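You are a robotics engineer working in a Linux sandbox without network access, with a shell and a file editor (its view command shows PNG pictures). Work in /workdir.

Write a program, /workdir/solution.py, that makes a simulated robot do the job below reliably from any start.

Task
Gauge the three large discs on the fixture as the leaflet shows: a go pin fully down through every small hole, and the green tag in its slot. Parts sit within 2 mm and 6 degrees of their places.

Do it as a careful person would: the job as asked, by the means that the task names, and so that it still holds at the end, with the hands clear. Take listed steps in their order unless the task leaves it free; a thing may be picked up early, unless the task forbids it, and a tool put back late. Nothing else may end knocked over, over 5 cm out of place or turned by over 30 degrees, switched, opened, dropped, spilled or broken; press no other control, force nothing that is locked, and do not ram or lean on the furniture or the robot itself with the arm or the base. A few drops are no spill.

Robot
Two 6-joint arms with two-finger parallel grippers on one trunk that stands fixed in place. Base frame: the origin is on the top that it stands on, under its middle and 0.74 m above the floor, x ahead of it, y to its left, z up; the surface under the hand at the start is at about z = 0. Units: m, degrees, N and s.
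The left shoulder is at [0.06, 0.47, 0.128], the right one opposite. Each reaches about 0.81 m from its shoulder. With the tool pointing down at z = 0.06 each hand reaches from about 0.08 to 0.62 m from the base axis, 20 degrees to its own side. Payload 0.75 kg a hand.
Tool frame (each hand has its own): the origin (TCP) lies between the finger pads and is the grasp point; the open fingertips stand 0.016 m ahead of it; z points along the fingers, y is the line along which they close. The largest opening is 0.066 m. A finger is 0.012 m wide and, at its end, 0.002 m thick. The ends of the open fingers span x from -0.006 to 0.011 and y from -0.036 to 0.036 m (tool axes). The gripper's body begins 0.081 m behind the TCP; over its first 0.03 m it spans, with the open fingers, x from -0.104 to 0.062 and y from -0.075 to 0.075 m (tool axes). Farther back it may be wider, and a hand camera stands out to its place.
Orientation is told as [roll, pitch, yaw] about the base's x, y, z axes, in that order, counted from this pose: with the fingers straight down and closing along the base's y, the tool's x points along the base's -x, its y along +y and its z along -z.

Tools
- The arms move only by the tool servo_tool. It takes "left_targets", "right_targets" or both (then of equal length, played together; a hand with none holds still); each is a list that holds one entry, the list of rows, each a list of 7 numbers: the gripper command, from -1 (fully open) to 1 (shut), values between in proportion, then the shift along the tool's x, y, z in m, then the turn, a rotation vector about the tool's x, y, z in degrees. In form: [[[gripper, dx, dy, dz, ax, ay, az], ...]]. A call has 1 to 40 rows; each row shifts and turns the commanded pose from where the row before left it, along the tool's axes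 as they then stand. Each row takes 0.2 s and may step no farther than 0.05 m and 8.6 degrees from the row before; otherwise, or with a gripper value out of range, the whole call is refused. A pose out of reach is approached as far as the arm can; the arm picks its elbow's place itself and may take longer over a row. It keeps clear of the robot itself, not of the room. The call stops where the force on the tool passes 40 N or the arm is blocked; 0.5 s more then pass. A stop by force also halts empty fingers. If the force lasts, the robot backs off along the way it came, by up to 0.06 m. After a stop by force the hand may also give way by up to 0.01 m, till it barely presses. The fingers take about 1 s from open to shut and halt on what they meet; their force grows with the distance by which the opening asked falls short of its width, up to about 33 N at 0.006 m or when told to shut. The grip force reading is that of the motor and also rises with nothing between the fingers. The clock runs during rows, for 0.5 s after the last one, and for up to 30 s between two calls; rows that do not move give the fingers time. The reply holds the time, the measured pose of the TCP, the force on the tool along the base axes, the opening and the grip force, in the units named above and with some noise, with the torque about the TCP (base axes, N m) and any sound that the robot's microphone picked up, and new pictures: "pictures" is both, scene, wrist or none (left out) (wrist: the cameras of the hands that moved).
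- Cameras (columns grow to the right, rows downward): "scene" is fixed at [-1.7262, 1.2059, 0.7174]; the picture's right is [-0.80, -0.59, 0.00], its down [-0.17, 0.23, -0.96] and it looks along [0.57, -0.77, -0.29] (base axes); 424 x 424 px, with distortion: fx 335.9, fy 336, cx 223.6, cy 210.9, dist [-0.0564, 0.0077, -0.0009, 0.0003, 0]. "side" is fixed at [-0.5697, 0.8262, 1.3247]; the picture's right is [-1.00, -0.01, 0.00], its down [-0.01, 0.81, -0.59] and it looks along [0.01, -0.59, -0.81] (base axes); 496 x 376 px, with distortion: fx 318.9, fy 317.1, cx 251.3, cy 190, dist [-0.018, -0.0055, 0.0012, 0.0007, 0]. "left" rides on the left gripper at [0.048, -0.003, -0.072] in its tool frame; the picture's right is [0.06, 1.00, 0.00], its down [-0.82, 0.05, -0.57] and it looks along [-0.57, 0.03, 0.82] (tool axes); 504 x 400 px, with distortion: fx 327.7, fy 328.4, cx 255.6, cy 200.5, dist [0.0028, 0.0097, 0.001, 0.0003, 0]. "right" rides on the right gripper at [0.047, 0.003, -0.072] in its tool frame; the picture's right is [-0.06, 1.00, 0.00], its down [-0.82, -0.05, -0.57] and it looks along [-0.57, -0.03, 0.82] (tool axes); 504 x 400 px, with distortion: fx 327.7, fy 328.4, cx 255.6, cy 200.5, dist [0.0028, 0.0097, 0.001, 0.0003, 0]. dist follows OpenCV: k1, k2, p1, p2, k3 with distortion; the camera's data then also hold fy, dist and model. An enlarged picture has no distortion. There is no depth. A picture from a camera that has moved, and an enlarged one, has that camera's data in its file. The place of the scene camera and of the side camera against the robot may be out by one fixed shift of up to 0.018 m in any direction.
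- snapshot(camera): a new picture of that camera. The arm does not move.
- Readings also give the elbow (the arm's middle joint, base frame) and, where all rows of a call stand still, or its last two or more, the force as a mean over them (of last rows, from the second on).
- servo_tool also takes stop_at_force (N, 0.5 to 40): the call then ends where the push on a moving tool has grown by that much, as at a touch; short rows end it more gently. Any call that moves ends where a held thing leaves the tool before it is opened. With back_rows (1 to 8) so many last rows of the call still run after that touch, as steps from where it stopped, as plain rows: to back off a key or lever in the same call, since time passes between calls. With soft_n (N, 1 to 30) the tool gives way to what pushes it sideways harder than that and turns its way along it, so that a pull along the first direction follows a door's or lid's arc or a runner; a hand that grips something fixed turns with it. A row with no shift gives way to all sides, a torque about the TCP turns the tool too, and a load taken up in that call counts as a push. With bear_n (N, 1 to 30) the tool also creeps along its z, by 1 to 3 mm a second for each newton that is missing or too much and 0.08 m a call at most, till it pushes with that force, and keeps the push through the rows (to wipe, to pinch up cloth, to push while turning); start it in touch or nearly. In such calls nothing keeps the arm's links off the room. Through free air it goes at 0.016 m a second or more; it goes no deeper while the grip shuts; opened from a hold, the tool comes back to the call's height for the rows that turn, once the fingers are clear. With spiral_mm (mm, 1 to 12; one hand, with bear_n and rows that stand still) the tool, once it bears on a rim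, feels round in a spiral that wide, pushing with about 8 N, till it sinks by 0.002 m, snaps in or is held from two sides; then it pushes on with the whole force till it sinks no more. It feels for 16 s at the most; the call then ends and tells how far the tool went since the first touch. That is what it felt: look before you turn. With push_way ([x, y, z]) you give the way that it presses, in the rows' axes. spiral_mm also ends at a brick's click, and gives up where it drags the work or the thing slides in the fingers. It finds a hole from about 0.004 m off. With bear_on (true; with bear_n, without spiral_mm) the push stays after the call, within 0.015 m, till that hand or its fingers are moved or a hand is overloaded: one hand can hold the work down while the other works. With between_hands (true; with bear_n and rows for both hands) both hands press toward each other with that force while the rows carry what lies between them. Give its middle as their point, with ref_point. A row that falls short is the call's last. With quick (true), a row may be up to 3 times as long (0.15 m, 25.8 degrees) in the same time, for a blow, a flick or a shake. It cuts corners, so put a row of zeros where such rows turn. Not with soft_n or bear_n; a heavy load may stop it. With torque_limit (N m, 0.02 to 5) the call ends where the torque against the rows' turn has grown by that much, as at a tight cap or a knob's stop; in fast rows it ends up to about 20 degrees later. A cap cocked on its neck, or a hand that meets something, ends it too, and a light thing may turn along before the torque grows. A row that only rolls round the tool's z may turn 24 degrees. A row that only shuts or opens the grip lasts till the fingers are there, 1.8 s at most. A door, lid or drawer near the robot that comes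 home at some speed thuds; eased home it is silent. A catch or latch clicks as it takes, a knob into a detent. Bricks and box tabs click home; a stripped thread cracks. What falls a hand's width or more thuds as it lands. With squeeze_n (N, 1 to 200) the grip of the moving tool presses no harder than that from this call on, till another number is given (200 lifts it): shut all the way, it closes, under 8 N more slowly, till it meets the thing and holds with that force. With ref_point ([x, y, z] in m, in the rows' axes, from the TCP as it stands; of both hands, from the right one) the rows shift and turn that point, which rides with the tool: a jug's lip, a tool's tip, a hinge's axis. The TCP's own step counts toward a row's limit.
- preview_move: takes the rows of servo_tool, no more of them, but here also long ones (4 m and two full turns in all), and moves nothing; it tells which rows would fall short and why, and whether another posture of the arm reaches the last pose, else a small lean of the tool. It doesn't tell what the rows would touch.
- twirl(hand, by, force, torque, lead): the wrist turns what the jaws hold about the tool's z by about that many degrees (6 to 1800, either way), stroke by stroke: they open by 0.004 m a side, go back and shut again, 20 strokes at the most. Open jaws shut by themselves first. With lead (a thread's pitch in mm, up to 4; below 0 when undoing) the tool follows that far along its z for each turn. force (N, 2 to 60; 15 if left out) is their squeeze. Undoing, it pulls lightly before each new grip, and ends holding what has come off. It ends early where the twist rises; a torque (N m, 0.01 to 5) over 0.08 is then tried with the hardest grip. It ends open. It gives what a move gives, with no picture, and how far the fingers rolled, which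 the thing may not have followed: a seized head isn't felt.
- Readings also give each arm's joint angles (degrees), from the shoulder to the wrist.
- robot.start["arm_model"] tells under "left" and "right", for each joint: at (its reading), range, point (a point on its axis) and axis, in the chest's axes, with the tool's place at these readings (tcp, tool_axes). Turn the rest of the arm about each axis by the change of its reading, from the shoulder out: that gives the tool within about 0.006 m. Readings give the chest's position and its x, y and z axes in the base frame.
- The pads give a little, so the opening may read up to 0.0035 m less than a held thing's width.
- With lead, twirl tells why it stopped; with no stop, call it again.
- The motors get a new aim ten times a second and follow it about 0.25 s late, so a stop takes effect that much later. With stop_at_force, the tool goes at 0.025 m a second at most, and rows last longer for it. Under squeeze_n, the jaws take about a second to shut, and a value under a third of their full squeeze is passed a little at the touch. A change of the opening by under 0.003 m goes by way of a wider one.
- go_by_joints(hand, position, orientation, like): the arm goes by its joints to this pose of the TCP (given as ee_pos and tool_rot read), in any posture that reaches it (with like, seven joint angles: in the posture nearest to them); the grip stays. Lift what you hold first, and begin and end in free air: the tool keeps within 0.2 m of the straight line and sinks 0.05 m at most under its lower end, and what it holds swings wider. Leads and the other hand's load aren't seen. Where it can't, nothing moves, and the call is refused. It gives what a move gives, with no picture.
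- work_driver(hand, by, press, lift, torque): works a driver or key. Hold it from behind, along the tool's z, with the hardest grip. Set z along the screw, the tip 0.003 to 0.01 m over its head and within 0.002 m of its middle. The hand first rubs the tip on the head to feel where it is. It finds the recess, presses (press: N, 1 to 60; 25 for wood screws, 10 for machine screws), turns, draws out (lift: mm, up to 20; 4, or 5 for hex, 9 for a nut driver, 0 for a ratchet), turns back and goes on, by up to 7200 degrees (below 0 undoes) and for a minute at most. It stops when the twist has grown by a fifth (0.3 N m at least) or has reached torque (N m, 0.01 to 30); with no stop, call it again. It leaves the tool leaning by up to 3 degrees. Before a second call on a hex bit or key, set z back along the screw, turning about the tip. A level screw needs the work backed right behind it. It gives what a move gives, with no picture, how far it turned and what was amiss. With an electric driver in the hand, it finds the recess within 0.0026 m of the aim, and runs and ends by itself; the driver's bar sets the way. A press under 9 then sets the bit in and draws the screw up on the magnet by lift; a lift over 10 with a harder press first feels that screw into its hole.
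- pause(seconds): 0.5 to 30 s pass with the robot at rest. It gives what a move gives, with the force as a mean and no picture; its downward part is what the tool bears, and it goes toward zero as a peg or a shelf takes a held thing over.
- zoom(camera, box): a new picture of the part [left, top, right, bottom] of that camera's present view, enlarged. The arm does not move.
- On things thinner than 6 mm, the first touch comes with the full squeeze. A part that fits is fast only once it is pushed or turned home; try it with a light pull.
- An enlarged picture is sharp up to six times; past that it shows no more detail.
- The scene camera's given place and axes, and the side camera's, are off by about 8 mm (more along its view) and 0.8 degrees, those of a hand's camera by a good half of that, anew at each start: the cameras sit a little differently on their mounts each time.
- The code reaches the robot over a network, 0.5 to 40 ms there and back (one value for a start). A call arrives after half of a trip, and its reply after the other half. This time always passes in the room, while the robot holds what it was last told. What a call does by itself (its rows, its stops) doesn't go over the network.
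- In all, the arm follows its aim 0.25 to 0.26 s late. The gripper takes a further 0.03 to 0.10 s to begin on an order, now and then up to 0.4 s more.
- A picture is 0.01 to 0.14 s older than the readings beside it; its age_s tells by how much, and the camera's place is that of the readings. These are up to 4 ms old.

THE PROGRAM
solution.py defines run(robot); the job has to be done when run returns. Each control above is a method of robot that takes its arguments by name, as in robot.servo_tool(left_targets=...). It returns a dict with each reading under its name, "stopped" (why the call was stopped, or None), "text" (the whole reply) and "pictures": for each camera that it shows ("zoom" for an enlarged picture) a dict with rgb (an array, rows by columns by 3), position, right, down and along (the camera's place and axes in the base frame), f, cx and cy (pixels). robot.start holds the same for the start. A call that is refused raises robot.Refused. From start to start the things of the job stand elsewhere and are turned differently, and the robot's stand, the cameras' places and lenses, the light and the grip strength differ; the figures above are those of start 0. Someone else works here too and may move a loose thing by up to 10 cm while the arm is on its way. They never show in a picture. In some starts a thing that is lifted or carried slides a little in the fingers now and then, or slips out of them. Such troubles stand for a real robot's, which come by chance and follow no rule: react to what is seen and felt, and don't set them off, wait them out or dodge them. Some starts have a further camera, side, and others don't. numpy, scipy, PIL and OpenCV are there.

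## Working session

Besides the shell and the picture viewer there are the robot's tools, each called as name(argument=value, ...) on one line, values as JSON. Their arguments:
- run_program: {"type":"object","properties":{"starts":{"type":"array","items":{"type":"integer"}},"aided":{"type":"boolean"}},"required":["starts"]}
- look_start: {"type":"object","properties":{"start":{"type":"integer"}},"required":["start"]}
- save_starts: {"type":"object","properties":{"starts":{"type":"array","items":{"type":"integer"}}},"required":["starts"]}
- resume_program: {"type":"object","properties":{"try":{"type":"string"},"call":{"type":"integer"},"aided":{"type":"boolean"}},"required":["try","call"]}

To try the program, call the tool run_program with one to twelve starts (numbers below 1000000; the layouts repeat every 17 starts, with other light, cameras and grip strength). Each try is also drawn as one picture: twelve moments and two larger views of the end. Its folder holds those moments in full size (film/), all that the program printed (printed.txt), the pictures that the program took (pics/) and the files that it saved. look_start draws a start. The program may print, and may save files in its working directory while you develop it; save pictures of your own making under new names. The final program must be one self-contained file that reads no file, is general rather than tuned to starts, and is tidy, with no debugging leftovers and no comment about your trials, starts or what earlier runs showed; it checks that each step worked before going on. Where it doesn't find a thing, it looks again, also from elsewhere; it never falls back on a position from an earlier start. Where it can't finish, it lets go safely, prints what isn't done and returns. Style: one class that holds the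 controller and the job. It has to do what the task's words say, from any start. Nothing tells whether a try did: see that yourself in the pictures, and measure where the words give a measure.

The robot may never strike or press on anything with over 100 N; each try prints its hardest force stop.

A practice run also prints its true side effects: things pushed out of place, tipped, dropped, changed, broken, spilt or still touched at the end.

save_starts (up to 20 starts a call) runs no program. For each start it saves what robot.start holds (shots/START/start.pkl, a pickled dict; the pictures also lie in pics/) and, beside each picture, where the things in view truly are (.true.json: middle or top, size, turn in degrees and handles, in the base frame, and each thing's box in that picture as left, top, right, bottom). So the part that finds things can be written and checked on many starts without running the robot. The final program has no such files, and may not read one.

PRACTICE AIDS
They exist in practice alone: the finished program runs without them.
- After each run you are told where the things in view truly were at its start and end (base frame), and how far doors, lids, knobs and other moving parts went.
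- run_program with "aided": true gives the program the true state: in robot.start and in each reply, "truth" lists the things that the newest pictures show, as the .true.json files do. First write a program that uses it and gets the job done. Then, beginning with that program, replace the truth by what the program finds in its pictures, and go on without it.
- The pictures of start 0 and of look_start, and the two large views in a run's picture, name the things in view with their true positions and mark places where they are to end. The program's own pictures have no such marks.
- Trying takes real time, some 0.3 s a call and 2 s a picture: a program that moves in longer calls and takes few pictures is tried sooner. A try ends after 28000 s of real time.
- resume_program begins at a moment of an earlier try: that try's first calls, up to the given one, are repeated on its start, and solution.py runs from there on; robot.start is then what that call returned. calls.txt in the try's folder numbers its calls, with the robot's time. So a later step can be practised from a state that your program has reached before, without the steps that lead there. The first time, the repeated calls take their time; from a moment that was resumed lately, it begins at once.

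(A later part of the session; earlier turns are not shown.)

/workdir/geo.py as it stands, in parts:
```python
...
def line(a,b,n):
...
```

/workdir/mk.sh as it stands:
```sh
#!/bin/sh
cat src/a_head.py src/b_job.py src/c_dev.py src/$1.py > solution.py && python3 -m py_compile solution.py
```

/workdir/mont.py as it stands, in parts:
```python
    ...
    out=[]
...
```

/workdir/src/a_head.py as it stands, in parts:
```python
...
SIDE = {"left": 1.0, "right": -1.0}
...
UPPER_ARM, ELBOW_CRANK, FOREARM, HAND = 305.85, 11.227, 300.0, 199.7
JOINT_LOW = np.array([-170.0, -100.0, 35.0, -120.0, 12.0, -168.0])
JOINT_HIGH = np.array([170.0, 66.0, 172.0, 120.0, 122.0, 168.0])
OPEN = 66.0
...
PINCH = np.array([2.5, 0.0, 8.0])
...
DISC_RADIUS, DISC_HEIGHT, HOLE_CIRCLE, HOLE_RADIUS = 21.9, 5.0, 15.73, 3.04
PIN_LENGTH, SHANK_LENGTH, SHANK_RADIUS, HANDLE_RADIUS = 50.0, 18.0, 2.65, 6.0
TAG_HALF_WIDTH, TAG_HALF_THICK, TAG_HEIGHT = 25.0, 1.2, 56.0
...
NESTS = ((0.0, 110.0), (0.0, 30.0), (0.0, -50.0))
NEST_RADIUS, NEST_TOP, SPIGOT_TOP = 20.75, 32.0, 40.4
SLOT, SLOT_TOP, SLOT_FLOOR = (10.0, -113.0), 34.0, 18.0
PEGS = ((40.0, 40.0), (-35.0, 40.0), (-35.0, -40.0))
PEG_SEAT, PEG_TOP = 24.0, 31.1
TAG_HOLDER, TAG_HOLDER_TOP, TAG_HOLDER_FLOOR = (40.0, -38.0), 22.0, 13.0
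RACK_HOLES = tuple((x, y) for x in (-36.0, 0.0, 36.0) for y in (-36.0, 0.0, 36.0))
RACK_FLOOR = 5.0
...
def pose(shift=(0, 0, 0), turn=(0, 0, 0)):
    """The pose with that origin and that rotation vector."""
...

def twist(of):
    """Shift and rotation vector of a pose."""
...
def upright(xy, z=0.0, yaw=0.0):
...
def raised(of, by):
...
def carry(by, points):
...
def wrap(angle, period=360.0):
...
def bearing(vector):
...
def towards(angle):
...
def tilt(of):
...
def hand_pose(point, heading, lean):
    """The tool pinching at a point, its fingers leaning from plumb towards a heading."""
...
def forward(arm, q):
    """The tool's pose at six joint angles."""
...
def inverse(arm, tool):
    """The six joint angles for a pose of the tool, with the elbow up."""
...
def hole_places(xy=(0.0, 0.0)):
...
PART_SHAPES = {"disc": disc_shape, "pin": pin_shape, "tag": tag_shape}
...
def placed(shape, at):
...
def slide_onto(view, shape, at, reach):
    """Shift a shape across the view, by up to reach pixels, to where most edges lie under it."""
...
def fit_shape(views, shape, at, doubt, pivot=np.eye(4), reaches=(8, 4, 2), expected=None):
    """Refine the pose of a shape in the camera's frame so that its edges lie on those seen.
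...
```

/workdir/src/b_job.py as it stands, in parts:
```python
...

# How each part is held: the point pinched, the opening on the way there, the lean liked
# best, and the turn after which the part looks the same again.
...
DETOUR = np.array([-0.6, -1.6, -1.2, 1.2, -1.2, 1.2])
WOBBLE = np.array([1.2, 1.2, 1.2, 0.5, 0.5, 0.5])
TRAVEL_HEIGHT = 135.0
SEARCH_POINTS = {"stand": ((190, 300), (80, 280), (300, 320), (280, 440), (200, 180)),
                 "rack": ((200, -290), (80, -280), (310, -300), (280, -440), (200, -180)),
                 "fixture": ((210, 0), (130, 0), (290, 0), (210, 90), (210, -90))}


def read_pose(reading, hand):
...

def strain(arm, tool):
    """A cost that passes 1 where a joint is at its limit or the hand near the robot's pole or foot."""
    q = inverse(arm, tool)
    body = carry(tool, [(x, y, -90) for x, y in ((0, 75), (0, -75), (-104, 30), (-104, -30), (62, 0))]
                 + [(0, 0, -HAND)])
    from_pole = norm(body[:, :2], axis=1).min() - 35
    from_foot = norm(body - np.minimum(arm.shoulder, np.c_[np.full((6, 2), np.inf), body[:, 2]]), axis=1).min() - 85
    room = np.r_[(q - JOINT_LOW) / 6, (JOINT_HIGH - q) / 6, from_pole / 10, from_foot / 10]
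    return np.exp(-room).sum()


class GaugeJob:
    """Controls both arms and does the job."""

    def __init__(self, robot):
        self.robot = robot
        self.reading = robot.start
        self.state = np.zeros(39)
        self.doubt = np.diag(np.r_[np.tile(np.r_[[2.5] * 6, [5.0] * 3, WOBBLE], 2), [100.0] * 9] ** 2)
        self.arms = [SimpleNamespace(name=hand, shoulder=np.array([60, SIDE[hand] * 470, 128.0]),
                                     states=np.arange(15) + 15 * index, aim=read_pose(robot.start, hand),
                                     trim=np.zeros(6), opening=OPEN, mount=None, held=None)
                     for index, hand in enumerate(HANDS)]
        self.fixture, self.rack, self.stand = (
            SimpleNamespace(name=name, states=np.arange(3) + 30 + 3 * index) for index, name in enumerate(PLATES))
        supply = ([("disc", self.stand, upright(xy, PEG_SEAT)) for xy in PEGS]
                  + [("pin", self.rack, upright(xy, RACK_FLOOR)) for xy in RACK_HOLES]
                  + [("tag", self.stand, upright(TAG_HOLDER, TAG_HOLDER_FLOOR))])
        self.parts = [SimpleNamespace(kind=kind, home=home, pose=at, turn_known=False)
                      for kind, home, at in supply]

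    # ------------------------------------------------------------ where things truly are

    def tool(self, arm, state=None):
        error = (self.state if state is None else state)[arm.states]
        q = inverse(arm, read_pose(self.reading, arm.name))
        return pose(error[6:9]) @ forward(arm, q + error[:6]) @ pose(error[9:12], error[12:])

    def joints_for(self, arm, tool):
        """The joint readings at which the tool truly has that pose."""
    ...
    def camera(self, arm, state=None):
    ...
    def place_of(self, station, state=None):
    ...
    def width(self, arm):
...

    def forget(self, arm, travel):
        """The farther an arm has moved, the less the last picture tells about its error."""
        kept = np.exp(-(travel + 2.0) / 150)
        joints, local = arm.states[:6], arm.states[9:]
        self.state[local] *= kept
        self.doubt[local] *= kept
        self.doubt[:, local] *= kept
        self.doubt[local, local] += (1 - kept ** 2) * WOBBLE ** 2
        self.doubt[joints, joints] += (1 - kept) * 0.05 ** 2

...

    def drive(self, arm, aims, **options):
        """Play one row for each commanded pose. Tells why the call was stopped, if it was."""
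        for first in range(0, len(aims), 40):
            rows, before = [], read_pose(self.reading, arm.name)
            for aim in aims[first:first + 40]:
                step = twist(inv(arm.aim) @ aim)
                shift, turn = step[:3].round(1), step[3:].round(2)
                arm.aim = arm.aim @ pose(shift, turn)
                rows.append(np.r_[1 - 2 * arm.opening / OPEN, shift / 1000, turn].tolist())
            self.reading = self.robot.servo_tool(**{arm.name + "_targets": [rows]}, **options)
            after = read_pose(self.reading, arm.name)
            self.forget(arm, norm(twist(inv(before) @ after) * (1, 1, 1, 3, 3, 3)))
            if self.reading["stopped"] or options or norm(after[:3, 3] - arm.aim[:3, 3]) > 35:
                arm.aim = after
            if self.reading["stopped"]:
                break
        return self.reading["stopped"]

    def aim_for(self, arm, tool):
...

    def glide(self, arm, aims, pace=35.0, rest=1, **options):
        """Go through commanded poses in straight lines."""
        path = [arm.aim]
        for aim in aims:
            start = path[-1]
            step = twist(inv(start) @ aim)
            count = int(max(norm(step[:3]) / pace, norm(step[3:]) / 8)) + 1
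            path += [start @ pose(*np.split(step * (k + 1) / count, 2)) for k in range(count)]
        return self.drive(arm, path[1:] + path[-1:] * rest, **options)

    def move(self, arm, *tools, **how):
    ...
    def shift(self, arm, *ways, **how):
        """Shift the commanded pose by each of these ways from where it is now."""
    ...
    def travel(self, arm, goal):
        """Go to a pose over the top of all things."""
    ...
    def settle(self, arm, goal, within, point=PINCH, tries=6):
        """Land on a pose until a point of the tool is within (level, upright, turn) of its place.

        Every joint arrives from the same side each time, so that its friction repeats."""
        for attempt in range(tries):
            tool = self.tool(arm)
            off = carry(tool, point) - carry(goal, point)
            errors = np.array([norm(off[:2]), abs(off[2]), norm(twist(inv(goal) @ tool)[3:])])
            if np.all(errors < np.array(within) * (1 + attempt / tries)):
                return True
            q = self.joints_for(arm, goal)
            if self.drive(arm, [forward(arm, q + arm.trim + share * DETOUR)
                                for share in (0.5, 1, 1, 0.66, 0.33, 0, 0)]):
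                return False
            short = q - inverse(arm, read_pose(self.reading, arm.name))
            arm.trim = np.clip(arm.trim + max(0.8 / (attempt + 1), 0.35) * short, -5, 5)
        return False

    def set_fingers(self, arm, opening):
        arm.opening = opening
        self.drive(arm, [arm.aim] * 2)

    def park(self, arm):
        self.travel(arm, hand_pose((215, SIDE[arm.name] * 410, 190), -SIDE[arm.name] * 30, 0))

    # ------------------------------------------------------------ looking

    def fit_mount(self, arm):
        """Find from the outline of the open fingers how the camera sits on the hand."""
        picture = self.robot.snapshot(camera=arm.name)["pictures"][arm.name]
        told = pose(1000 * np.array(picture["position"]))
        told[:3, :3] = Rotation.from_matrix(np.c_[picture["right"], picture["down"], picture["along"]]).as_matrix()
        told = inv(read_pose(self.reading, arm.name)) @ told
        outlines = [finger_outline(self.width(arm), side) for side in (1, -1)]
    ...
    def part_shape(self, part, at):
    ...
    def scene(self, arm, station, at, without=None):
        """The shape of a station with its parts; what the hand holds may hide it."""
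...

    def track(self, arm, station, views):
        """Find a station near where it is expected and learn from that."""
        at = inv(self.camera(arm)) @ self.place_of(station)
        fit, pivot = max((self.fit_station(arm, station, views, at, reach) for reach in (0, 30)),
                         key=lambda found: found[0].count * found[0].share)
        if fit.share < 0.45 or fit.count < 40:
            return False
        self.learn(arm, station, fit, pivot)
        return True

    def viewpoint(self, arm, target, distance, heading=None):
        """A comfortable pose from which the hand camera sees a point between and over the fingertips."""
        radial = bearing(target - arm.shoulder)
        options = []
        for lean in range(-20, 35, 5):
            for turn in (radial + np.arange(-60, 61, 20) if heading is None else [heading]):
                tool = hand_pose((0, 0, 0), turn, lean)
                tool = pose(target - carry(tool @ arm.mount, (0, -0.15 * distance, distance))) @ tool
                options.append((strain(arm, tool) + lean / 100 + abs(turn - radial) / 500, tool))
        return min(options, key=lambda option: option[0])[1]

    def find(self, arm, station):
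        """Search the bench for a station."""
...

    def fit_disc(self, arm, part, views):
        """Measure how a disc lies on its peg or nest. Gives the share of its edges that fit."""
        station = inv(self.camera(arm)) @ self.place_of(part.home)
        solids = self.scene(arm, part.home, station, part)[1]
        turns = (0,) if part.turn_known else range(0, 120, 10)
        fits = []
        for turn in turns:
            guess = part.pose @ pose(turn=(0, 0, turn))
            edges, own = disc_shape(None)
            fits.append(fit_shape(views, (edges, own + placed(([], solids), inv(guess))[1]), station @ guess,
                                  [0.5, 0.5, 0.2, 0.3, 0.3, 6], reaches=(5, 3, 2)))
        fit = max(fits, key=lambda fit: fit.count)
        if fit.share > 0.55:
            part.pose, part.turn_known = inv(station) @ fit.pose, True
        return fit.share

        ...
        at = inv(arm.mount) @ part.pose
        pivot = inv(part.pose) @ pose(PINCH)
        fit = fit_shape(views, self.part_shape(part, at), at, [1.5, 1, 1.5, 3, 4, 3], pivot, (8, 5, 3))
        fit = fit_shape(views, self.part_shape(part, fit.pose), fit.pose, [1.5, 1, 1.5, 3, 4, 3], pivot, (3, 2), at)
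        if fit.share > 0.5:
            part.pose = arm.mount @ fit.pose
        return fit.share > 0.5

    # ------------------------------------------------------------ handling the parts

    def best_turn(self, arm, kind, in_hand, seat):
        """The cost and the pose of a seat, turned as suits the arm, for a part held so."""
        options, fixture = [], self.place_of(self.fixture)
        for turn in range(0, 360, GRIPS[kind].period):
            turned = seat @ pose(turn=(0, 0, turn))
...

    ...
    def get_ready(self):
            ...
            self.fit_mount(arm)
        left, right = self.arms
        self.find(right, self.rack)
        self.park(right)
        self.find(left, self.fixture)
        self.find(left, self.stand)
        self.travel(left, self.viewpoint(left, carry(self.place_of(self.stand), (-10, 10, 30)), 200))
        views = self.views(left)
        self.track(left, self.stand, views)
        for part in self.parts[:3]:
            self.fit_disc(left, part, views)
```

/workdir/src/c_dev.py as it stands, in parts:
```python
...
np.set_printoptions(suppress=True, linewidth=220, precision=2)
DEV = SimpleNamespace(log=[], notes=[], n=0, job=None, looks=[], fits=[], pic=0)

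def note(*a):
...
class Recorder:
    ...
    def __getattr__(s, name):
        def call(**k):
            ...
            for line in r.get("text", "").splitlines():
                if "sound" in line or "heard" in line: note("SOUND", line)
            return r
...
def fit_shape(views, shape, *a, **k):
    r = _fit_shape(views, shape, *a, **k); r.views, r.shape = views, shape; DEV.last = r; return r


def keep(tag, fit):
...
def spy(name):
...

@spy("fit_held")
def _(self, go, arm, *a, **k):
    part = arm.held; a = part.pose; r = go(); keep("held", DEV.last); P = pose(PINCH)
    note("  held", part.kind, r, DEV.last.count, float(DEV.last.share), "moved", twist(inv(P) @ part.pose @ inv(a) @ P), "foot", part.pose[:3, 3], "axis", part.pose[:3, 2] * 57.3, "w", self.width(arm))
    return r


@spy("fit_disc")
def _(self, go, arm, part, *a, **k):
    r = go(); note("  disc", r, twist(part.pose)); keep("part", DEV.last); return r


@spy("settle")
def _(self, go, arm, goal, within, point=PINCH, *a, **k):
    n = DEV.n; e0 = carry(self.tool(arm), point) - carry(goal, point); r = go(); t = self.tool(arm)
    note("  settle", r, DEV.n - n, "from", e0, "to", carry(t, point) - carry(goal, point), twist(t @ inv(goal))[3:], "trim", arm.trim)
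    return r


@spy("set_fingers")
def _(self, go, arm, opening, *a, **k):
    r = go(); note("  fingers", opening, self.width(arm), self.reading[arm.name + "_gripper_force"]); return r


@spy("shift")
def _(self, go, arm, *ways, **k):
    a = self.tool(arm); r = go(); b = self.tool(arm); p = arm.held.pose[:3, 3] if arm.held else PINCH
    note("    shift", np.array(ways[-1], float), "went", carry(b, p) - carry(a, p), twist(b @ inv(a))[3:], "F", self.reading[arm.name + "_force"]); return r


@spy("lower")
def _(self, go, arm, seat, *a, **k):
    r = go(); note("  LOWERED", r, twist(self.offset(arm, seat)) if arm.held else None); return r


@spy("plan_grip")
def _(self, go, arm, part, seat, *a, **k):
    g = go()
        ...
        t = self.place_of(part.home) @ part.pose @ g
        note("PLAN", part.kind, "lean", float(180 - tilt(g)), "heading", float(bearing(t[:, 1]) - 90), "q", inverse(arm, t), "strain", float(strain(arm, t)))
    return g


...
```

```bash
cd /workdir && cp src/b_job.py src/b_job_v1.py && sed -i 's/(10.0, -113.0), 34.0, 18.0/(10.0, -113.0), 34.0, 20.0/' src/a_head.py && python3 - <<'EOF'
s=open('/workdir/src/b_job.py').read()
def rep(a,b,cnt=1):
    global s
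    assert s.count(a)>=1,a
    s=s.replace(a,b,cnt)
def between(a,b,new):
    global s
    i=s.index(a); j=s.index(b,i) if b else len(s)
    s=s[:i]+new+s[j:]
between('# How each part is held','DETOUR','''# How each part is handled: the point pinched, the part's width there, the openings before the
# pick and after letting go, the lean liked best, the turn after which it looks the same again,
# how deep it sits in its seat, and how high over the grip the fingers are clear of it.
STYLES = {
    "disc": SimpleNamespace(height=5.5, back=0.0, width=2 * DISC_RADIUS, opening=62.0, release=56.0,
                            lean=5, period=120, depth=SPIGOT_TOP - NEST_TOP, clear=18.0),
    "pin": SimpleNamespace(height=36.0, back=0.0, width=2 * HANDLE_RADIUS, opening=26.0, release=20.0,
                           lean=25, period=10, depth=SHANK_LENGTH, clear=32.0),
    "tag": SimpleNamespace(height=38.0, back=13.0, width=2 * TAG_HALF_THICK, opening=24.0, release=16.0,
                           lean=20, period=180, depth=SLOT_TOP - SLOT_FLOOR, clear=36.0),
}
# The upward force that is read while a free hand sinks or rises, and once it bears on something.
SINKING, RISING, BEARING, JOINT_STIFFNESS = 3.5, -6.5, 11.0, 4200.0
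''')
between('def strain','class GaugeJob','')
between('        supply = (','    # ------------------------------------------------------------ where','''        left, right = self.arms
        self.busy = None
        self.parts = []
        for peg, nest in zip(PEGS, NESTS):
            self.add_part("disc", left, self.stand, upright(peg, PEG_SEAT), upright(nest, NEST_TOP))
            for hole in hole_places(nest):
                self.add_part("pin", right, self.rack, upright(RACK_HOLES[len(self.all("pin"))], RACK_FLOOR),
                              upright(hole, NEST_TOP + DISC_HEIGHT - SHANK_LENGTH))
        self.add_part("tag", left, self.stand, upright(TAG_HOLDER, TAG_HOLDER_FLOOR), upright(SLOT, SLOT_FLOOR))

    def add_part(self, kind, arm, home, at, seat):
        """Note a part, in the order of the job. Its pose is in the frame of its home: a station or an arm."""
        self.parts.append(SimpleNamespace(name=f"{kind} {len(self.all(kind)) + 1}", kind=kind, style=STYLES[kind],
                                          arm=arm, home=home, pose=at, seat=seat, turn_known=False, tries=0))

    def all(self, kind):
        return [part for part in self.parts if part.kind == kind]

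''')
rep('mount=None, held=None)','mount=None, held=None, gripped=None)')
rep('''    def forget(self''','''    def force(self, arm):
        return self.reading[arm.name + "_force"][2]

    def strain(self, arm, tool):
        """A cost that passes 1 where a joint is at its limit or the hand at the robot's pole or foot."""
        q = self.joints_for(arm, tool) + arm.trim
        body = carry(forward(arm, q), GRIPPER_BODY)
        over_foot = body - arm.shoulder - (0, 0, 25)
        over_foot[:, 2] = np.maximum(over_foot[:, 2], 0)
        gaps = norm(body[:, :2], axis=1).min() - 35, norm(over_foot, axis=1).min() - 90
        return np.exp(-np.r_[(q - JOINT_LOW) / 6, (JOINT_HIGH - q) / 6, np.divide(gaps, 10)]).sum()

    def forget(self''')
rep('''            if self.reading["stopped"] or options or norm(after[:3, 3] - arm.aim[:3, 3]) > 35:
                arm.aim = after
            if self.reading["stopped"]:
                break
        return self.reading["stopped"]
''','''            if self.reading["stopped"] or "out of reach" in self.reading["text"]:
                arm.aim = after
                return False
        return True
''')
rep('def drive(self, arm, aims, **options):\n        """Play one row for each commanded pose. Tells why the call was stopped, if it was."""','def drive(self, arm, aims):\n        """Play one row for each commanded pose. Tells whether all were played out."""')
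rep('[rows]}, **options)','[rows]})')
rep('rest=1, **options):','rest=1):'); rep('* rest, **options)','* rest)')
between('            if self.drive(arm, [forward(arm, q + arm.trim + share','            short =','''            if not self.glide(arm, [forward(arm, q + arm.trim + share * DETOUR)
                                    for share in (0.5, 1, 1, 0.66, 0.33, 0)]):
                return False
''')
rep('''    def set_fingers(self''','''    def ease(self, arm, goal, point=PINCH):
        """Bring a point of the tool straight up or down to a goal, in steps that put its drift right.

        Ends early where the hand bears on something. Gives the height over the goal."""
        off = goal - carry(self.tool(arm), point)
        way = np.sign(off[2])
        q, tip = inverse(arm, arm.aim), read_pose(self.reading, arm.name)[:2, 3]
        levers = norm(tip - [arm.shoulder[:2], 1000 * np.array(self.reading[arm.name + "_elbow"][:2])], axis=1)
        q[1:3] += ((RISING if way > 0 else SINKING) - self.force(arm)) * levers / JOINT_STIFFNESS
        aims = [forward(arm, q)]
        for _ in range(int(abs(off[2]) / 8) + 4):
            step = np.r_[np.clip(0.6 * off[:2], -3, 3), way * min(way * off[2] + 1, 8)]
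            if not self.glide(arm, aims + [pose(step) @ (aims or [arm.aim])[0]], pace=5, rest=0):
                break
            aims, off = [], goal - carry(self.tool(arm), point)
            if way * off[2] < 1 or self.force(arm) > BEARING:
                break
        return carry(self.tool(arm), point)[2] - goal[2]

    def set_fingers(self''')
rep('''    # ------------------------------------------------------------ looking''','''    def make_way_for(self, arm):
        if self.busy is not None and self.busy is not arm:
            self.park(self.busy)
        self.busy = arm

    # ------------------------------------------------------------ looking''')
rep('def track(self, arm, station, views):','def track(self, arm, station, views, share=0.5):')
rep('if fit.share < 0.45 or','if fit.share < share or')
between('    def fit_disc','    # ------------------------------------------------------------ handling','''    def measure(self, arm, part, views, changes):
        """Measure how a part sits on its station, trying these changes of its pose. Tells if it is there."""
        station = inv(self.camera(arm)) @ self.place_of(part.home)
        solids = self.scene(arm, part.home, station, part)[1]
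        fits = []
        for change in changes:
            guess = part.pose @ change
            edges, own = PART_SHAPES[part.kind](inv(station @ guess)[:3, 3])
            fits.append(fit_shape(views, (edges, own + placed(([], solids), inv(guess))[1]), station @ guess,
                                  [0.4, 0.4, 1, 1, 1, 6 if part.kind == "disc" else 1], reaches=(5, 3, 2)))
        fit = max(fits, key=lambda fit: fit.count * fit.share ** 2)
        if fit.share > 0.55:
            part.pose, part.turn_known = inv(station) @ fit.pose, True
        return fit.share > 0.55

    def fit_held(self, arm, views):
        """Measure how the held part sits in the fingers: as it was gripped, unless it has slid."""
        part, fits = arm.held, []
        expected, pivot = inv(arm.mount) @ arm.gripped, inv(arm.gripped) @ pose(PINCH)
        slid = slide_onto(views[0], self.part_shape(part, expected), expected, 30)
        for at, doubt in ((expected, [0.7, 0.7, 0.5, 2, 3, 2]), (slid, [4, 1, 4, 4, 10, 4])):
            at = fit_shape(views, self.part_shape(part, at), at, doubt, pivot, (8, 5, 3), expected).pose
            fits.append(fit_shape(views, self.part_shape(part, at), at, doubt, pivot, (3, 2), expected))
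        has_slid = fits[1].share > max(fits[0].share + 0.06, 0.5)
        fit = fits[1] if has_slid else fits[0]
        if fit.share > 0.5:
            part.pose = arm.mount @ fit.pose
        if has_slid:
            arm.gripped = part.pose
        return fit

''')
between('    def best_turn',None,'''    def best_turn(self, arm, part, in_hand):
        """The cost and the pose of a part's seat, turned as suits the arm when the part is held so."""
        options, fixture = [], self.place_of(self.fixture)
        for turn in range(0, 360, part.style.period):
            seat = part.seat @ pose(turn=(0, 0, turn))
            tool = fixture @ seat @ inv(in_hand)
            heading = bearing(tool[:, 1]) - 90
            askew = wrap(heading - (bearing(tool[:3, 3] - arm.shoulder) - SIDE[arm.name] * 90) / 2)
            if abs(askew) <= 90:
                cost = self.strain(arm, tool) + self.strain(arm, raised(tool, 60)) + (askew / 80) ** 2
                options.append((cost, seat))
        return min(options, key=lambda option: option[0])

    def plan_grip(self, arm, part):
        """The tool's pose in the part's frame that suits both the pick and the seat."""
        style, options = part.style, []
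        source = self.place_of(part.home) @ part.pose
        for lean in range(-15, 50, 5):
            placing = None
            for heading in ((-90, 90) if part.kind == "tag" else range(-180, 180, 10)):
                grip = hand_pose((*(-style.back * towards(heading)), style.height), heading, lean)
                tool = source @ grip
                askew = wrap(bearing(tool[:, 1]) - 90 - bearing(tool[:3, 3] - arm.shoulder))
                if abs(askew) > 100:
                    continue
                if placing is None or part.kind != "pin":
                    placing = self.best_turn(arm, part, inv(grip))[0]
                options.append((2 * self.strain(arm, tool) + placing + (askew / 130) ** 2
                                + ((lean - style.lean) / 30) ** 2, grip))
        return min(options, key=lambda option: option[0])[1]

    def holds(self, arm):
        """Tell by the opening whether the part is still in the fingers; if not, note it as lost."""
        if arm.held and not -3.6 < self.width(arm) - arm.held.style.width < 2:
            arm.held.home = arm.held = None
        return arm.held is not None

    def pick(self, arm, part):
        style, station = part.style, part.home

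        def goal(height=0.0):
            return raised(self.place_of(station) @ part.pose @ grip, height)

        arm.opening = OPEN
        grip = self.plan_grip(arm, part)
        self.travel(arm, goal(70))
        self.doubt[station.states, station.states] += 3.0 ** 2
        views = self.views(arm)
        if not self.track(arm, station, views, 0.68):
            return self.find(arm, station)
        if part.kind == "disc" and not part.turn_known:
            self.measure(arm, part, views, DISC_TURNS)
            return None
        arm.opening = style.opening
        self.move(arm, goal(style.clear))
        self.settle(arm, goal(style.clear), (2.5, 4, 1.5))
        self.doubt[station.states, station.states] += 3.0 ** 2
        if not self.track(arm, station, self.views(arm), 0.6):
            return self.find(arm, station)
        self.settle(arm, goal(style.clear), (2.5, 4, 1.5))
        if self.ease(arm, carry(goal(), PINCH)) > 3:
            self.ease(arm, carry(goal(style.clear), PINCH))
            return None
        self.set_fingers(arm, 0)
        self.doubt[station.states, station.states] += 1.5 ** 2
        self.track(arm, station, self.views(arm))
        if not -3.6 < self.width(arm) - style.width < 2:
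            self.set_fingers(arm, style.opening)
            self.ease(arm, carry(goal(style.clear), PINCH))
            return None
        part.pose = arm.gripped = inv(self.tool(arm)) @ self.place_of(station) @ part.pose
        part.home, arm.held = arm, part
        self.ease(arm, carry(self.tool(arm), PINCH) + (0, 0, 13))
        return None

    def hover(self, arm, seat, gap):
        """Look at the held part and its seat, and bring the one over the other."""
        part = arm.held
        views = self.views(arm, carry(self.tool(arm) @ part.pose, (0, 0, 0)))
        self.fit_held(arm, views)
        if not self.track(arm, self.fixture, views):
            self.find(arm, self.fixture)
            return False
        self.settle(arm, raised(self.place_of(self.fixture) @ seat @ inv(part.pose), gap), (0.6, 1.5, 0.8),
                    part.pose[:3, 3], 8)
        return self.holds(arm)

    def offset(self, arm, seat):
        """The held part's pose in the frame of its seat."""
        return inv(self.place_of(self.fixture) @ seat) @ self.tool(arm) @ arm.held.pose

    def put(self, arm, part):
        style, seat = part.style, self.best_turn(arm, part, part.pose)[1]
        self.travel(arm, raised(self.place_of(self.fixture) @ seat @ inv(part.pose), style.depth + 22))
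        if not (self.holds(arm) and self.hover(arm, seat, style.depth + 5) and self.hover(arm, seat, style.depth + 4)):
            return
        target, foot = carry(self.place_of(self.fixture), seat[:3, 3]), part.pose[:3, 3]
        if self.ease(arm, target, foot) > 3:
            self.ease(arm, target + (0, 0, style.depth + 6), foot)
            return
        self.set_fingers(arm, style.release)
        part.home, part.pose, arm.held = self.fixture, seat, None
        self.ease(arm, carry(self.tool(arm), PINCH) + (0, 0, style.clear - 8))
        self.shift(arm, (0, 0, 20))
        self.set_fingers(arm, OPEN)
        views = self.views(arm, target if part.kind == "disc" else None)
        self.track(arm, self.fixture, views)
        self.measure(arm, part, views, DISC_TURNS if part.kind == "disc" else HEIGHTS)

    def is_seated(self, part):
        if part.home is not self.fixture:
            return False
        off = inv(part.seat) @ part.pose
        turned = part.kind != "pin" and abs(wrap(bearing(off[:, 0]), part.style.period)) > 2.5
        return norm(off[:3, 3]) < 2 and tilt(off) < 5 and not turned

    def get_ready(self):
        for arm in self.arms:
            self.park(arm)
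            self.fit_mount(arm)
        left, right = self.arms
        for arm, station in ((right, self.rack), (left, self.fixture), (left, self.stand)):
            self.make_way_for(arm)
            self.find(arm, station)
        rack = self.place_of(self.rack)
        holes = sorted(RACK_HOLES, key=lambda xy: norm(carry(rack, (*xy, 0)) - right.shoulder))
        for pin, xy in zip(self.all("pin"), holes):
            pin.pose = upright(xy, RACK_FLOOR)

    def advance(self, part):
        self.make_way_for(part.arm)
        if part.home is part.arm:
            self.put(part.arm, part)
        else:
            self.pick(part.arm, part)
''')
rep('TRAVEL_HEIGHT = 135.0\n','''TRAVEL_HEIGHT = 135.0
GRIPPER_BODY = [(45, 0, -90), (30, 75, -90), (30, -75, -90), (-90, 30, -90), (-90, -30, -90), (0, 0, -HAND)]
DISC_TURNS = [pose(turn=(0, 0, turn)) for turn in range(0, 120, 10)]
HEIGHTS = [pose((0, 0, height)) for height in (0, 4, 8, 13)]
''')
open('/workdir/src/b_job.py','w').write(s)

s=open('/workdir/src/a_head.py').read()
rep('66.0, 172.0,','66.0, 167.0,')
open('/workdir/src/a_head.py','w').write(s)

s=open('/workdir/src/c_dev.py').read()
between('@spy("fit_held")','@spy("settle")','''@spy("fit_held")
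def _(self, go, arm, *a, **k):
    part = arm.held; a = arm.gripped; r = go(); keep("held", r); P = pose(PINCH)
    note("  held", part.kind, "SLID" if arm.gripped is not a else "", r.count, float(r.share), float(DEV.last.share), "moved", twist(inv(P) @ part.pose @ inv(a) @ P), "foot", part.pose[:3, 3], "axis", part.pose[:3, 2] * 57.3, "w", self.width(arm))
    return r


@spy("measure")
def _(self, go, arm, part, *a, **k):
    DEV.all = []; r = go(); f = max(DEV.all, key=lambda f: f.count * f.share ** 2); keep("part", f)
    note("  measure", part.name, r, f.count, np.array([x.share for x in DEV.all][:4]), float(f.share), twist(inv(part.seat) @ part.pose if part.home is self.fixture else part.pose)); return r


@spy("ease")
def _(self, go, arm, goal, point=PINCH, *a, **k):
    n = len(DEV.log); r = go(); keep_ = self.reading; out = []
    for d in DEV.log[n - 1:]:
        if arm.name + "_force" in d:
            self.reading = d; out.append("(%.1f %.1f %.1f F%.0f)" % (*(carry(self.tool(arm), point) - goal), self.force(arm)))
    self.reading = keep_; note("  ease", " ".join(out)); return r


@spy("advance")
def _(self, go, part, *a, **k):
    note("=====", part.name, "from", part.home and part.home.name, "t", self.reading["time"]); return go()


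@spy("find")
def _(self, go, arm, station, *a, **k):
    note("FIND", station.name); return go()


''')
between('@spy("shift")','@spy("plan_grip")','')
rep('def _(self, go, arm, part, seat, *a, **k):','def _(self, go, arm, part, *a, **k):')
rep('float(strain(arm, t))','float(self.strain(arm, t))')
rep('DEV.last = r; return r','DEV.last = r; DEV.all.append(r); del DEV.all[:-40]; return r')
rep('fits=[], pic=0)','fits=[], pic=0, all=[])')
rep('''if "sound" in line or "heard" in line: note("SOUND", line)''','''if "sound" in line or "heard" in line or "out of reach" in line: note("TEXT", st[::-1][1:], line[:250])''')
open('/workdir/src/c_dev.py','w').write(s)
EOF
cat > src/e1.py <<'EOF'


def experiment(self):
    self.get_ready()
    while True:
        part = next((p for p in self.parts if not self.is_seated(p) and p.tries < 7 and p.home is not None), None)
        if part is None: break
        part.tries += 1
        self.advance(part)
        if part.home is None:
            note("LOST", part.name); print("LOST", part.name)
            self.set_fingers(part.arm, OPEN)
            self.travel(part.arm, self.viewpoint(part.arm, np.r_[self.tool(part.arm)[:2, 3], 0], 300)); self.views(part.arm)
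            break
    self.make_way_for(None)
    print("tries", [p.tries for p in self.parts], "not done", [p.name for p in self.parts if not self.is_seated(p)])
EOF
./mk.sh e1; cat fake.py; grep -n "tag" runs/008_start2/notes.txt | head; grep -A12 "===== tag" runs/008_start2/notes.txt | grep fingers
```

```text
# smoke test with a robot that follows its rows exactly and shows one fixed picture
import pickle, os, numpy as np
src=open('solution.py').read(); os.makedirs('/tmp/fk',exist_ok=True)
s=pickle.load(open('shots/5/start.pkl','rb')); os.chdir('/tmp/fk'); exec(src)
class R:
    start=s; Refused=KeyError
    def __init__(r): r.t={h:read_pose(s,h) for h in HANDS}; r.last=dict(s,pictures={})
    def servo_tool(r,**k):
        o=dict(r.last)
        for h in HANDS:
            for row in k.get(h+'_targets',[[]])[0]:
                assert norm(row[1:4])<=.05 and norm(row[4:])<=8.6,row
                r.t[h]=r.t[h]@pose(np.array(row[1:4])*1000,row[4:])
            o[h+'_ee_pos']=r.t[h][:3,3]/1000; o[h+'_tool_rot']=Rotation.from_matrix(r.t[h][:3,:3]*(-1,1,-1)).as_euler('xyz',True)
        r.last=o; return o
    def snapshot(r,camera): return dict(pictures={camera:dict(s['pictures'][camera])})
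    def zoom(r,camera,box): return dict(pictures={'zoom':dict(s['pictures'][camera])})
def find(self,arm,st):
    self.travel(arm, self.viewpoint(arm, np.r_[SEARCH_POINTS[st.name][0], 15.0], 310)); print(st.name,self.tool(arm)[:3,3],180-tilt(self.tool(arm)),inverse(arm,self.tool(arm)))
    self.state[st.states]={'fixture':(308,-10,0),'stand':(249,292,7),'rack':(332,-298,-9)}[st.name]
GaugeJob.find=find
_t=GaugeJob.track; GaugeJob.track=lambda *a:_t(*a) or True
run(R()); print(open('notes.txt').read()[-3000:])
388:[515 p222] ===== tag
389:[515 p222] PLAN tag lean 35.0 heading -79.38 q [  14.97   -1.46  135.05   50.76   41.91 -102.03] strain 0.01
400:[531 p230]   held tag True 117 0.94 moved [-0.01  0.07  0.56  0.2  -0.16  0.28] foot [12.97  0.19 45.06] axis [-32.86  -0.26 -46.94] w 1.4
401:[534 p232]   held tag True 117 0.87 moved [ 0.76  0.01  0.68 -0.01 -1.64 -0.05] foot [12.67  0.2  46.02] axis [-31.51  -0.25 -47.86] w 1.4
404:[540 p234]   held tag True 120 0.9 moved [-0.43 -0.1  -0.96 -0.18  1.57 -0.02] foot [13.28  0.22 44.76] axis [-32.81  -0.38 -46.98] w 1.4
407:[550 p236]   held tag True 121 0.91 moved [ 0.17  0.03  0.65  0.11 -0.99  0.01] foot [12.81  0.18 45.6 ] axis [-31.99  -0.29 -47.54] w 1.4
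410:[554 p238]   held tag True 121 0.91 moved [-0.11  0.02 -0.22  0.05  0.53 -0.08] foot [13.05  0.16 45.27] axis [-32.43  -0.21 -47.24] w 1.4
[526 p227]   fingers 0 1.4 33.4
```

```bash
cd /workdir && cat > ed.py <<'EOF'
class Ed:
    def __init__(s,f): s.f='/workdir/'+f; s.s=open(s.f).read()
    def rep(s,a,b,n=1):
        assert s.s.count(a)>=1,a
        s.s=s.s.replace(a,b,n); return s
    def between(s,a,b,new):
        i=s.s.index(a); j=s.s.index(b,i) if b else len(s.s)
        s.s=s.s[:i]+new+s.s[j:]; return s
    def save(s): open(s.f,'w').write(s.s)
EOF
python3 - <<'EOF'
from ed import Ed
e=Ed('src/b_job.py')
e.rep('''    def holds(self, arm):''','''    def grips(self, arm, style):
        return max(style.width - 3.6, 0.3 * style.width) < self.width(arm) < style.width + 2

    def holds(self, arm):''')
e.rep('not -3.6 < self.width(arm) - arm.held.style.width < 2:','not self.grips(arm, arm.held.style):')
e.rep('not -3.6 < self.width(arm) - style.width < 2:','not self.grips(arm, style):')
e.save()
e=Ed('fake.py')
e.rep("_t=GaugeJob.track;","GaugeJob.grips=lambda *a:True\n_m=GaugeJob.measure\ndef m(self,arm,part,*a):\n    p=part.pose; _m(self,arm,part,*a); part.pose=p; part.turn_known=True; return True\nGaugeJob.measure=m\n_t=GaugeJob.track;").save()
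EOF
./mk.sh e1; time python3 fake.py | cut -c1-220
```

```text
Traceback (most recent call last):
  File "<string>", line 1058, in run
  File "<string>", line 1068, in experiment
  File "<string>", line 900, in get_ready
  File "/workdir/fake.py", line 19, in find
    self.travel(arm, self.viewpoint(arm, np.r_[SEARCH_POINTS[st.name][0], 15.0], 310)); print(st.name,self.tool(arm)[:3,3],180-tilt(self.tool(arm)),inverse(arm,self.tool(arm)))
                     ~~~~~~~~~~~~~~^^^^^^^^^^^^^^^^^^^^^^^^^^^^^^^^^^^^^^^^^^^^^^^^^^
  File "<string>", line 715, in viewpoint
NameError: name 'strain' is not defined. Did you mean: 'self.strain'?

calls 4 pictures 2 time 0.0
[4 p2] Traceback (most recent call last):
  File "<string>", line 1058, in run
  File "<string>", line 1068, in experiment
  File "<string>", line 900, in get_ready
  File "/workdir/fake.py", line 19, in find
    self.travel(arm, self.viewpoint(arm, np.r_[SEARCH_POINTS[st.name][0], 15.0], 310)); print(st.name,self.tool(arm)[:3,3],180-tilt(self.tool(arm)),inverse(arm,self.tool(arm)))
                     ~~~~~~~~~~~~~~^^^^^^^^^^^^^^^^^^^^^^^^^^^^^^^^^^^^^^^^^^^^^^^^^^
  File "<string>", line 715, in viewpoint
NameError: name 'strain' is not defined. Did you mean: 'self.strain'?


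real	0m0.540s
user	0m0.549s
sys	0m0.072s
```

```bash
cd /workdir && sed -i 's/options.append((strain(arm, tool) + lean/options.append((self.strain(arm, tool) + lean/' src/b_job.py && ./mk.sh e1; time python3 fake.py | cut -c1-220
```

```text
rack [ 309.8  -462.33  301.01] 20.00115143412168 [ 17.57 -22.31 100.67 -20.22  99.38 -98.28]
fixture [267.49 336.62 273.71] 10.000900493064165 [ 37.36 -15.61  98.44  -5.92 105.31 -36.1 ]
stand [145.06 617.47 299.15] 14.999101596878546 [-42.42 -36.25 109.41 -15.48 104.96 -99.28]
tries [3, 2, 2, 2, 3, 2, 2, 2, 3, 2, 2, 2, 2] not done []
calls 346 pictures 112 time 0.0
]
[295 p98]   TRACK FAILED rack 0 0.0
[295 p98]   settle True 0 from [0.03 0.07 0.06] to [0.03 0.07 0.06] [0.   0.01 0.  ] trim [-0.    0.01 -0.01  0.    0.01  0.  ]
[299 p98]   ease (-1.8 -1.0 20.3 F-0) (-0.7 -0.4 12.4 F-0) (-0.3 -0.1 4.4 F-0) (-0.1 -0.0 -1.0 F-0)
[300 p98]   fingers 0 65.9 0.0
[301 p99]   TRACK FAILED rack 0 0.0
[302 p99]   ease (3.1 1.7 0.7 F-0)
[302 p99] ===== pin 9 from right t 0.0
[305 p101]   held pin  0 0.0 0.0 moved [-0.  0. -0.  0. -0.  0.] foot [14.05 -0.23 41.06] axis [-19.06   0.24 -54.04] w 65.9
[305 p101]   TRACK FAILED fixture 112 0.21
[306 p101]   settle True 1 from [ 0.03 -0.01 17.02] to [0.04 0.07 0.01] [-0.01  0.   -0.01] trim [-0.   -0.01  0.01  0.01 -0.   -0.01]
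[308 p103]   held pin  0 0.0 0.0 moved [-0.  0. -0.  0. -0.  0.] foot [14.05 -0.23 41.06] axis [-19.06   0.24 -54.04] w 65.9
[308 p103]   TRACK FAILED fixture 124 0.23
[308 p103]   settle True 0 from [0.04 0.07 1.01] to [0.04 0.07 1.01] [-0.01  0.   -0.01] trim [-0.   -0.01  0.01  0.01 -0.   -0.01]
[311 p103]   ease (-1.7 -2.3 9.5 F-0) (-0.7 -0.9 1.4 F-0) (-0.3 -0.4 -1.0 F-0)
[312 p103]   fingers 20.0 65.9 0.0
[314 p103]   ease (0.0 0.0 -24.0 F-0) (2.4 3.4 -7.4 F-0) (0.9 1.4 0.6 F-0)
[316 p103]   fingers 66.0 65.9 0.0
[317 p104]   TRACK FAILED fixture 56 0.21
[317 p104]   measure pin 9 False 0 [0. 0. 0. 0.] 0.0 [ 0.  0.  0.  0.  0. 20.]
[317 p104] ===== tag 1 from stand t 0.0
[318 p104] PLAN tag lean 30.0 heading -83.0 q [ 23.86  -7.97 140.1   42.39  39.55 -90.54] strain 0.02
[320 p105]   TRACK FAILED stand 0 0.0
[321 p105]   settle True 0 from [-0.07  0.04 -0.01] to [-0.07  0.04 -0.01] [ 0.   -0.    0.01] trim [-0.   -0.01  0.02 -0.   -0.01 -0.  ]
[322 p106]   TRACK FAILED stand 0 0.0
[322 p106]   settle True 0 from [-0.07  0.04 -0.01] to [-0.07  0.04 -0.01] [ 0.   -0.    0.01] trim [-0.   -0.01  0.02 -0.   -0.01 -0.  ]
[327 p106]   ease (-0.8 0.4 26.2 F0) (-0.3 0.1 18.2 F0) (-0.1 0.0 10.2 F0) (-0.1 0.1 2.2 F0) (0.0 0.1 -1.0 F0)
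[328 p106]   fingers 0 65.9 0.1
[329 p107]   TRACK FAILED stand 0 0.0
[331 p107]   ease (2.0 -0.9 -1.4 F0) (0.8 -0.4 1.0 F0)
[331 p107] ===== tag 1 from left t 0.0
[334 p109]   held tag  0 0.0 0.0 moved [-0. -0. -0.  0.  0. -0.] foot [ 9.56  0.16 46.58] axis [-28.5   -0.29 -49.71] w 65.9
[334 p109]   TRACK FAILED fixture 0 0.0
[335 p109]   settle True 1 from [ 0.03  0.04 16.98] to [-0.01  0.04 -0.07] [0. 0. 0.] trim [-0. -0.  0. -0. -0.  0.]
[337 p111]   held tag  0 0.0 0.0 moved [-0. -0. -0.  0.  0. -0.] foot [ 9.56  0.16 46.58] axis [-28.5   -0.29 -49.71] w 65.9
[337 p111]   TRACK FAILED fixture 0 0.0
[337 p111]   settle True 0 from [-0.01  0.04  0.93] to [-0.01  0.04  0.93] [0. 0. 0.] trim [-0. -0.  0. -0. -0.  0.]
[339 p111]   ease (-1.2 2.1 3.1 F0) (-0.4 0.9 -1.0 F0)
[340 p111]   fingers 16.0 65.9 0.1
[342 p111]   ease (0.0 0.0 -28.0 F0) (2.0 -3.7 -3.7 F0) (0.8 -1.5 1.1 F0)
[344 p111]   fingers 66.0 65.9 0.1
[345 p112]   TRACK FAILED fixture 0 0.0
[345 p112]   measure tag 1 False 0 [0. 0. 0. 0.] 0.0 [0. 0. 0. 0. 0. 0.]

real	0m10.086s
user	0m10.198s
sys	0m0.098s
```

run_program(starts=[21,33,23], aided=true)

```text
start 21: the program ran to its end; ended at 44 s after 31 calls; force stops 0; side effects: none; picture: runs/011_start21/film.png
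truly, at the start (base frame, m): gauged tag middle [0.251, 0.26, 0.041], turned -94.0 degrees; large flange disc middle [0.181, 0.343, 0.027], turned -42.0 degrees; large flange disc middle [0.176, 0.264, 0.027], turned 21.0 degrees; large flange disc middle [0.256, 0.338, 0.027], turned -86.0 degrees; leaflet middle [0.495, 0.11, 0.133], turned -97.0 degrees; gauge fixture middle [0.308, 0.04, 0.02], turned -90.0 degrees; pin rack middle [0.183, -0.244, 0.009], turned -125.0 degrees; disc stand middle [0.214, 0.301, 0.016], turned -94.0 degrees
truly, at the end (base frame, m): gauged tag middle [0.251, 0.26, 0.041], turned -94.0 degrees; large flange disc middle [0.181, 0.343, 0.027], turned -42.0 degrees; large flange disc middle [0.176, 0.264, 0.027], turned 21.0 degrees; go pin middle [0.204, -0.214, 0.03], turned -125.0 degrees; go pin middle [0.183, -0.244, 0.03], turned -125.0 degrees; go pin middle [0.163, -0.273, 0.03], turned -125.0 degrees; large flange disc middle [0.256, 0.349, 0.028], turned -99.0 degrees; go pin middle [0.213, -0.264, 0.03], turned -125.0 degrees; go pin middle [0.192, -0.294, 0.03], turned -125.0 degrees; disc stand middle [0.214, 0.301, 0.016], turned -94.0 degrees; pin rack middle [0.183, -0.244, 0.009], turned -125.0 degrees; gearbox cover middle [0.283, 0.685, 0.008], turned -86.0 degrees; thumb nut middle [0.378, 0.655, 0.008], turned -90.0 degrees; thumb nut middle [0.378, 0.72, 0.008], turned -90.0 degrees; leaflet middle [0.495, 0.11, 0.133], turned -97.0 degrees; gauge fixture middle [0.308, 0.04, 0.02], turned -90.0 degrees
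LOST disc 1
tries [3, 0, 0, 0, 0, 0, 0, 0, 0, 0, 0, 0, 0] not done ['disc 1', 'pin 1', 'pin 2', 'pin 3', 'disc 2', 'pin 4', 'pin 5', 'pin 6', 'disc 3', 'pin 7', 'pin 8', 'pin 9', 'tag 1']
calls 31 pictures 10 time 44.4

start 33: the program ran to its end; ended at 641 s after 543 calls; force stops 0; side effects: none; picture: runs/011_start33/film.png
truly, at the start (base frame, m): gauged tag middle [0.111, 0.266, 0.041], turned -67.0 degrees; large flange disc middle [0.012, 0.309, 0.027], turned -15.0 degrees; large flange disc middle [0.042, 0.235, 0.027], turned 48.0 degrees; large flange disc middle [0.081, 0.338, 0.027], turned -59.0 degrees; leaflet middle [0.396, -0.018, 0.133], turned -99.0 degrees; pin rack middle [0.089, -0.273, 0.009], turned -116.0 degrees
truly, at the end (base frame, m): gauged tag middle [0.118, -0.123, 0.048], turned -90.0 degrees; large flange disc middle [0.108, 0.02, 0.035], turned 0.0 degrees; go pin middle [0.073, -0.225, 0.03], turned -116.0 degrees; go pin middle [0.057, -0.257, 0.03], turned -116.0 degrees; large flange disc middle [0.108, -0.06, 0.035], turned 121.0 degrees; large flange disc middle [0.081, 0.338, 0.027], turned -59.0 degrees; go pin middle [0.121, -0.289, 0.03], turned -116.0 degrees; pin rack middle [0.089, -0.273, 0.009], turned -116.0 degrees; disc stand middle [0.06, 0.285, 0.016], turned -67.0 degrees; gearbox cover middle [0.083, 0.635, 0.008], turned -86.0 degrees; ring gear middle [0.178, 0.78, 0.009], turned -98.0 degrees; leaflet middle [0.396, -0.018, 0.133], turned -99.0 degrees; ring gear middle [0.078, 0.78, 0.009], turned -84.0 degrees; gauge fixture middle [0.108, -0.01, 0.02], turned -90.0 degrees
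tries [7, 2, 2, 2, 3, 7, 2, 2, 3, 3, 7, 7, 2] not done ['disc 1', 'pin 4', 'pin 8', 'pin 9']
calls 543 pictures 145 time 641.1

start 23: the program ran to its end; ended at 741 s after 618 calls; force stops 0; side effects: hg tag is still touched; picture: runs/011_start23/film.png
truly, at the start (base frame, m): gauged tag middle [0.106, 0.255, 0.041], turned -72.0 degrees; large flange disc middle [0.011, 0.306, 0.027], turned -20.0 degrees; large flange disc middle [0.035, 0.23, 0.027], turned 43.0 degrees; large flange disc middle [0.083, 0.329, 0.027], turned -64.0 degrees; pin rack middle [0.12, -0.28, 0.009], turned -101.0 degrees; leaflet middle [0.347, 0.072, 0.133], turned -92.0 degrees; gauge fixture middle [0.158, -0.01, 0.02], turned -90.0 degrees; gearbox cover middle [0.133, 0.635, 0.008], turned -86.0 degrees; ring gear middle [0.228, 0.78, 0.009], turned -98.0 degrees; disc stand middle [0.057, 0.279, 0.016], turned -72.0 degrees
truly, at the end (base frame, m): gauged tag middle [0.208, 0.401, 0.172], turned -31.0 degrees; large flange disc middle [0.158, 0.02, 0.035], turned 0.0 degrees; large flange disc middle [0.158, -0.06, 0.035], turned 0.0 degrees; large flange disc middle [0.158, 0.1, 0.035], turned -120.0 degrees; go pin middle [0.15, -0.073, 0.044], turned -89.0 degrees; pin rack middle [0.12, -0.28, 0.009], turned -102.0 degrees; disc stand middle [0.057, 0.279, 0.016], turned -72.0 degrees; gearbox cover middle [0.133, 0.635, 0.008], turned -86.0 degrees; leaflet middle [0.347, 0.072, 0.133], turned -92.0 degrees; ring gear middle [0.228, 0.78, 0.009], turned -98.0 degrees; ring gear middle [0.128, 0.78, 0.009], turned -84.0 degrees; gauge fixture middle [0.158, -0.01, 0.02], turned -90.0 degrees
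tries [3, 3, 2, 2, 4, 3, 2, 2, 4, 7, 3, 2, 7] not done ['pin 7', 'tag 1']
calls 618 pictures 170 time 740.9
```

```bash
cd /workdir; sed -E 's/ +/ /g' runs/011_start21/notes.txt | cut -c1-220; python3 show.py 011_start21 3 1 5:10
```

```text
[4 p2] FIND rack
[6 p3] see right rack 566 0.87 innov [-3.66 1.49 -2.69 0.38 1.12 0.1 ] sd [0.41 0.43 0.15] at [ 179.77 -246.07 57.04]
[7 p3] FIND fixture
[9 p4] see left fixture 650 0.94 innov [ 2.73 -10.64 1.4 -3. -0.8 -0.26] sd [0.45 0.44 0.13] at [318.18 49.24 1.9 ]
[9 p4] FIND stand
[11 p5] see left stand 667 0.87 innov [ 1.13 0.29 -0.02 0.08 -0.29 0.02] sd [0.42 0.32 0.14] at [220.52 305.54 -2.58]
[11 p5] ===== disc 1 from stand t 18.1
[11 p5] PLAN disc lean 5.0 heading -62.58 q [ 29.96 -11.39 142.49 3.83 44.75 -35.25] strain 0.02
[13 p6] see left stand 450 0.94 innov [ 0.74 0.27 -0.68 -0.3 0.27 0.2 ] sd [0.12 0.17 0.12] at [221.04 305.39 -3. ]
[13 p6] measure disc 1 True 156 [0.66 0.69 0.69 0.99] 0.99 [40.16 39.9 23.27 0.62 -0.02 37.92]
[13 p6] ===== disc 1 from stand t 22.4
[13 p6] PLAN disc lean 5.0 heading -35.08 q [ 32.15 -11.21 142.47 -0.23 44.19 -2.78] strain 0.02
[15 p7] see left stand 344 0.96 innov [ 0.15 -0.05 0.11 -0.1 -0.26 -0. ] sd [0.13 0.17 0.14] at [221.47 305.44 -3.09]
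[18 p7] settle True 2 from [ 1.71 -1.81 4.07] to [ 0.26 -0.27 1.06] [-0.21 -0.05 0.21] trim [ 0.11 0.52 0.18 -0.48 0.43 0.26]
[19 p8] see left stand 224 0.95 innov [-0.3 0.51 0.75 -0.4 0.06 -0.15] sd [0.09 0.2 0.17] at [221.54 305.3 -3.41]
[19 p8] settle True 0 from [ 0.78 -0.16 0.4 ] to [ 0.78 -0.16 0.4 ] [ 0.05 -0.15 0.37] trim [ 0.11 0.52 0.18 -0.48 0.43 0.26]
[22 p8] ease (-0.2 0.2 10.3 F5) (-0.4 -0.1 2.2 F4) (-0.2 0.0 -0.9 F5)
[23 p8] fingers 0 42.9 28.3
[24 p9] see left stand 183 0.92 innov [-0.11 0.45 -0.01 -0.37 -0.1 0.21] sd [0.15 0.17 0.19] at [221.45 305.1 -3.28]
[26 p9] ease (-0.9 0.5 -6.7 F-8) (-0.8 0.4 1.0 F-7)
[26 p9] ===== disc 1 from left t 36.8
[27 p9] STOPPED ['experiment', 'spied', '_', '<lambda>', 'advance', 'put', 'travel', 'move', 'glide', 'drive'] stopped in row 7 (left hand): the held thing left the tool; the commanded pose is now the measured one
[27 p9] LOST disc 1
[28 p9] fingers 66.0 65.9 0.1
```

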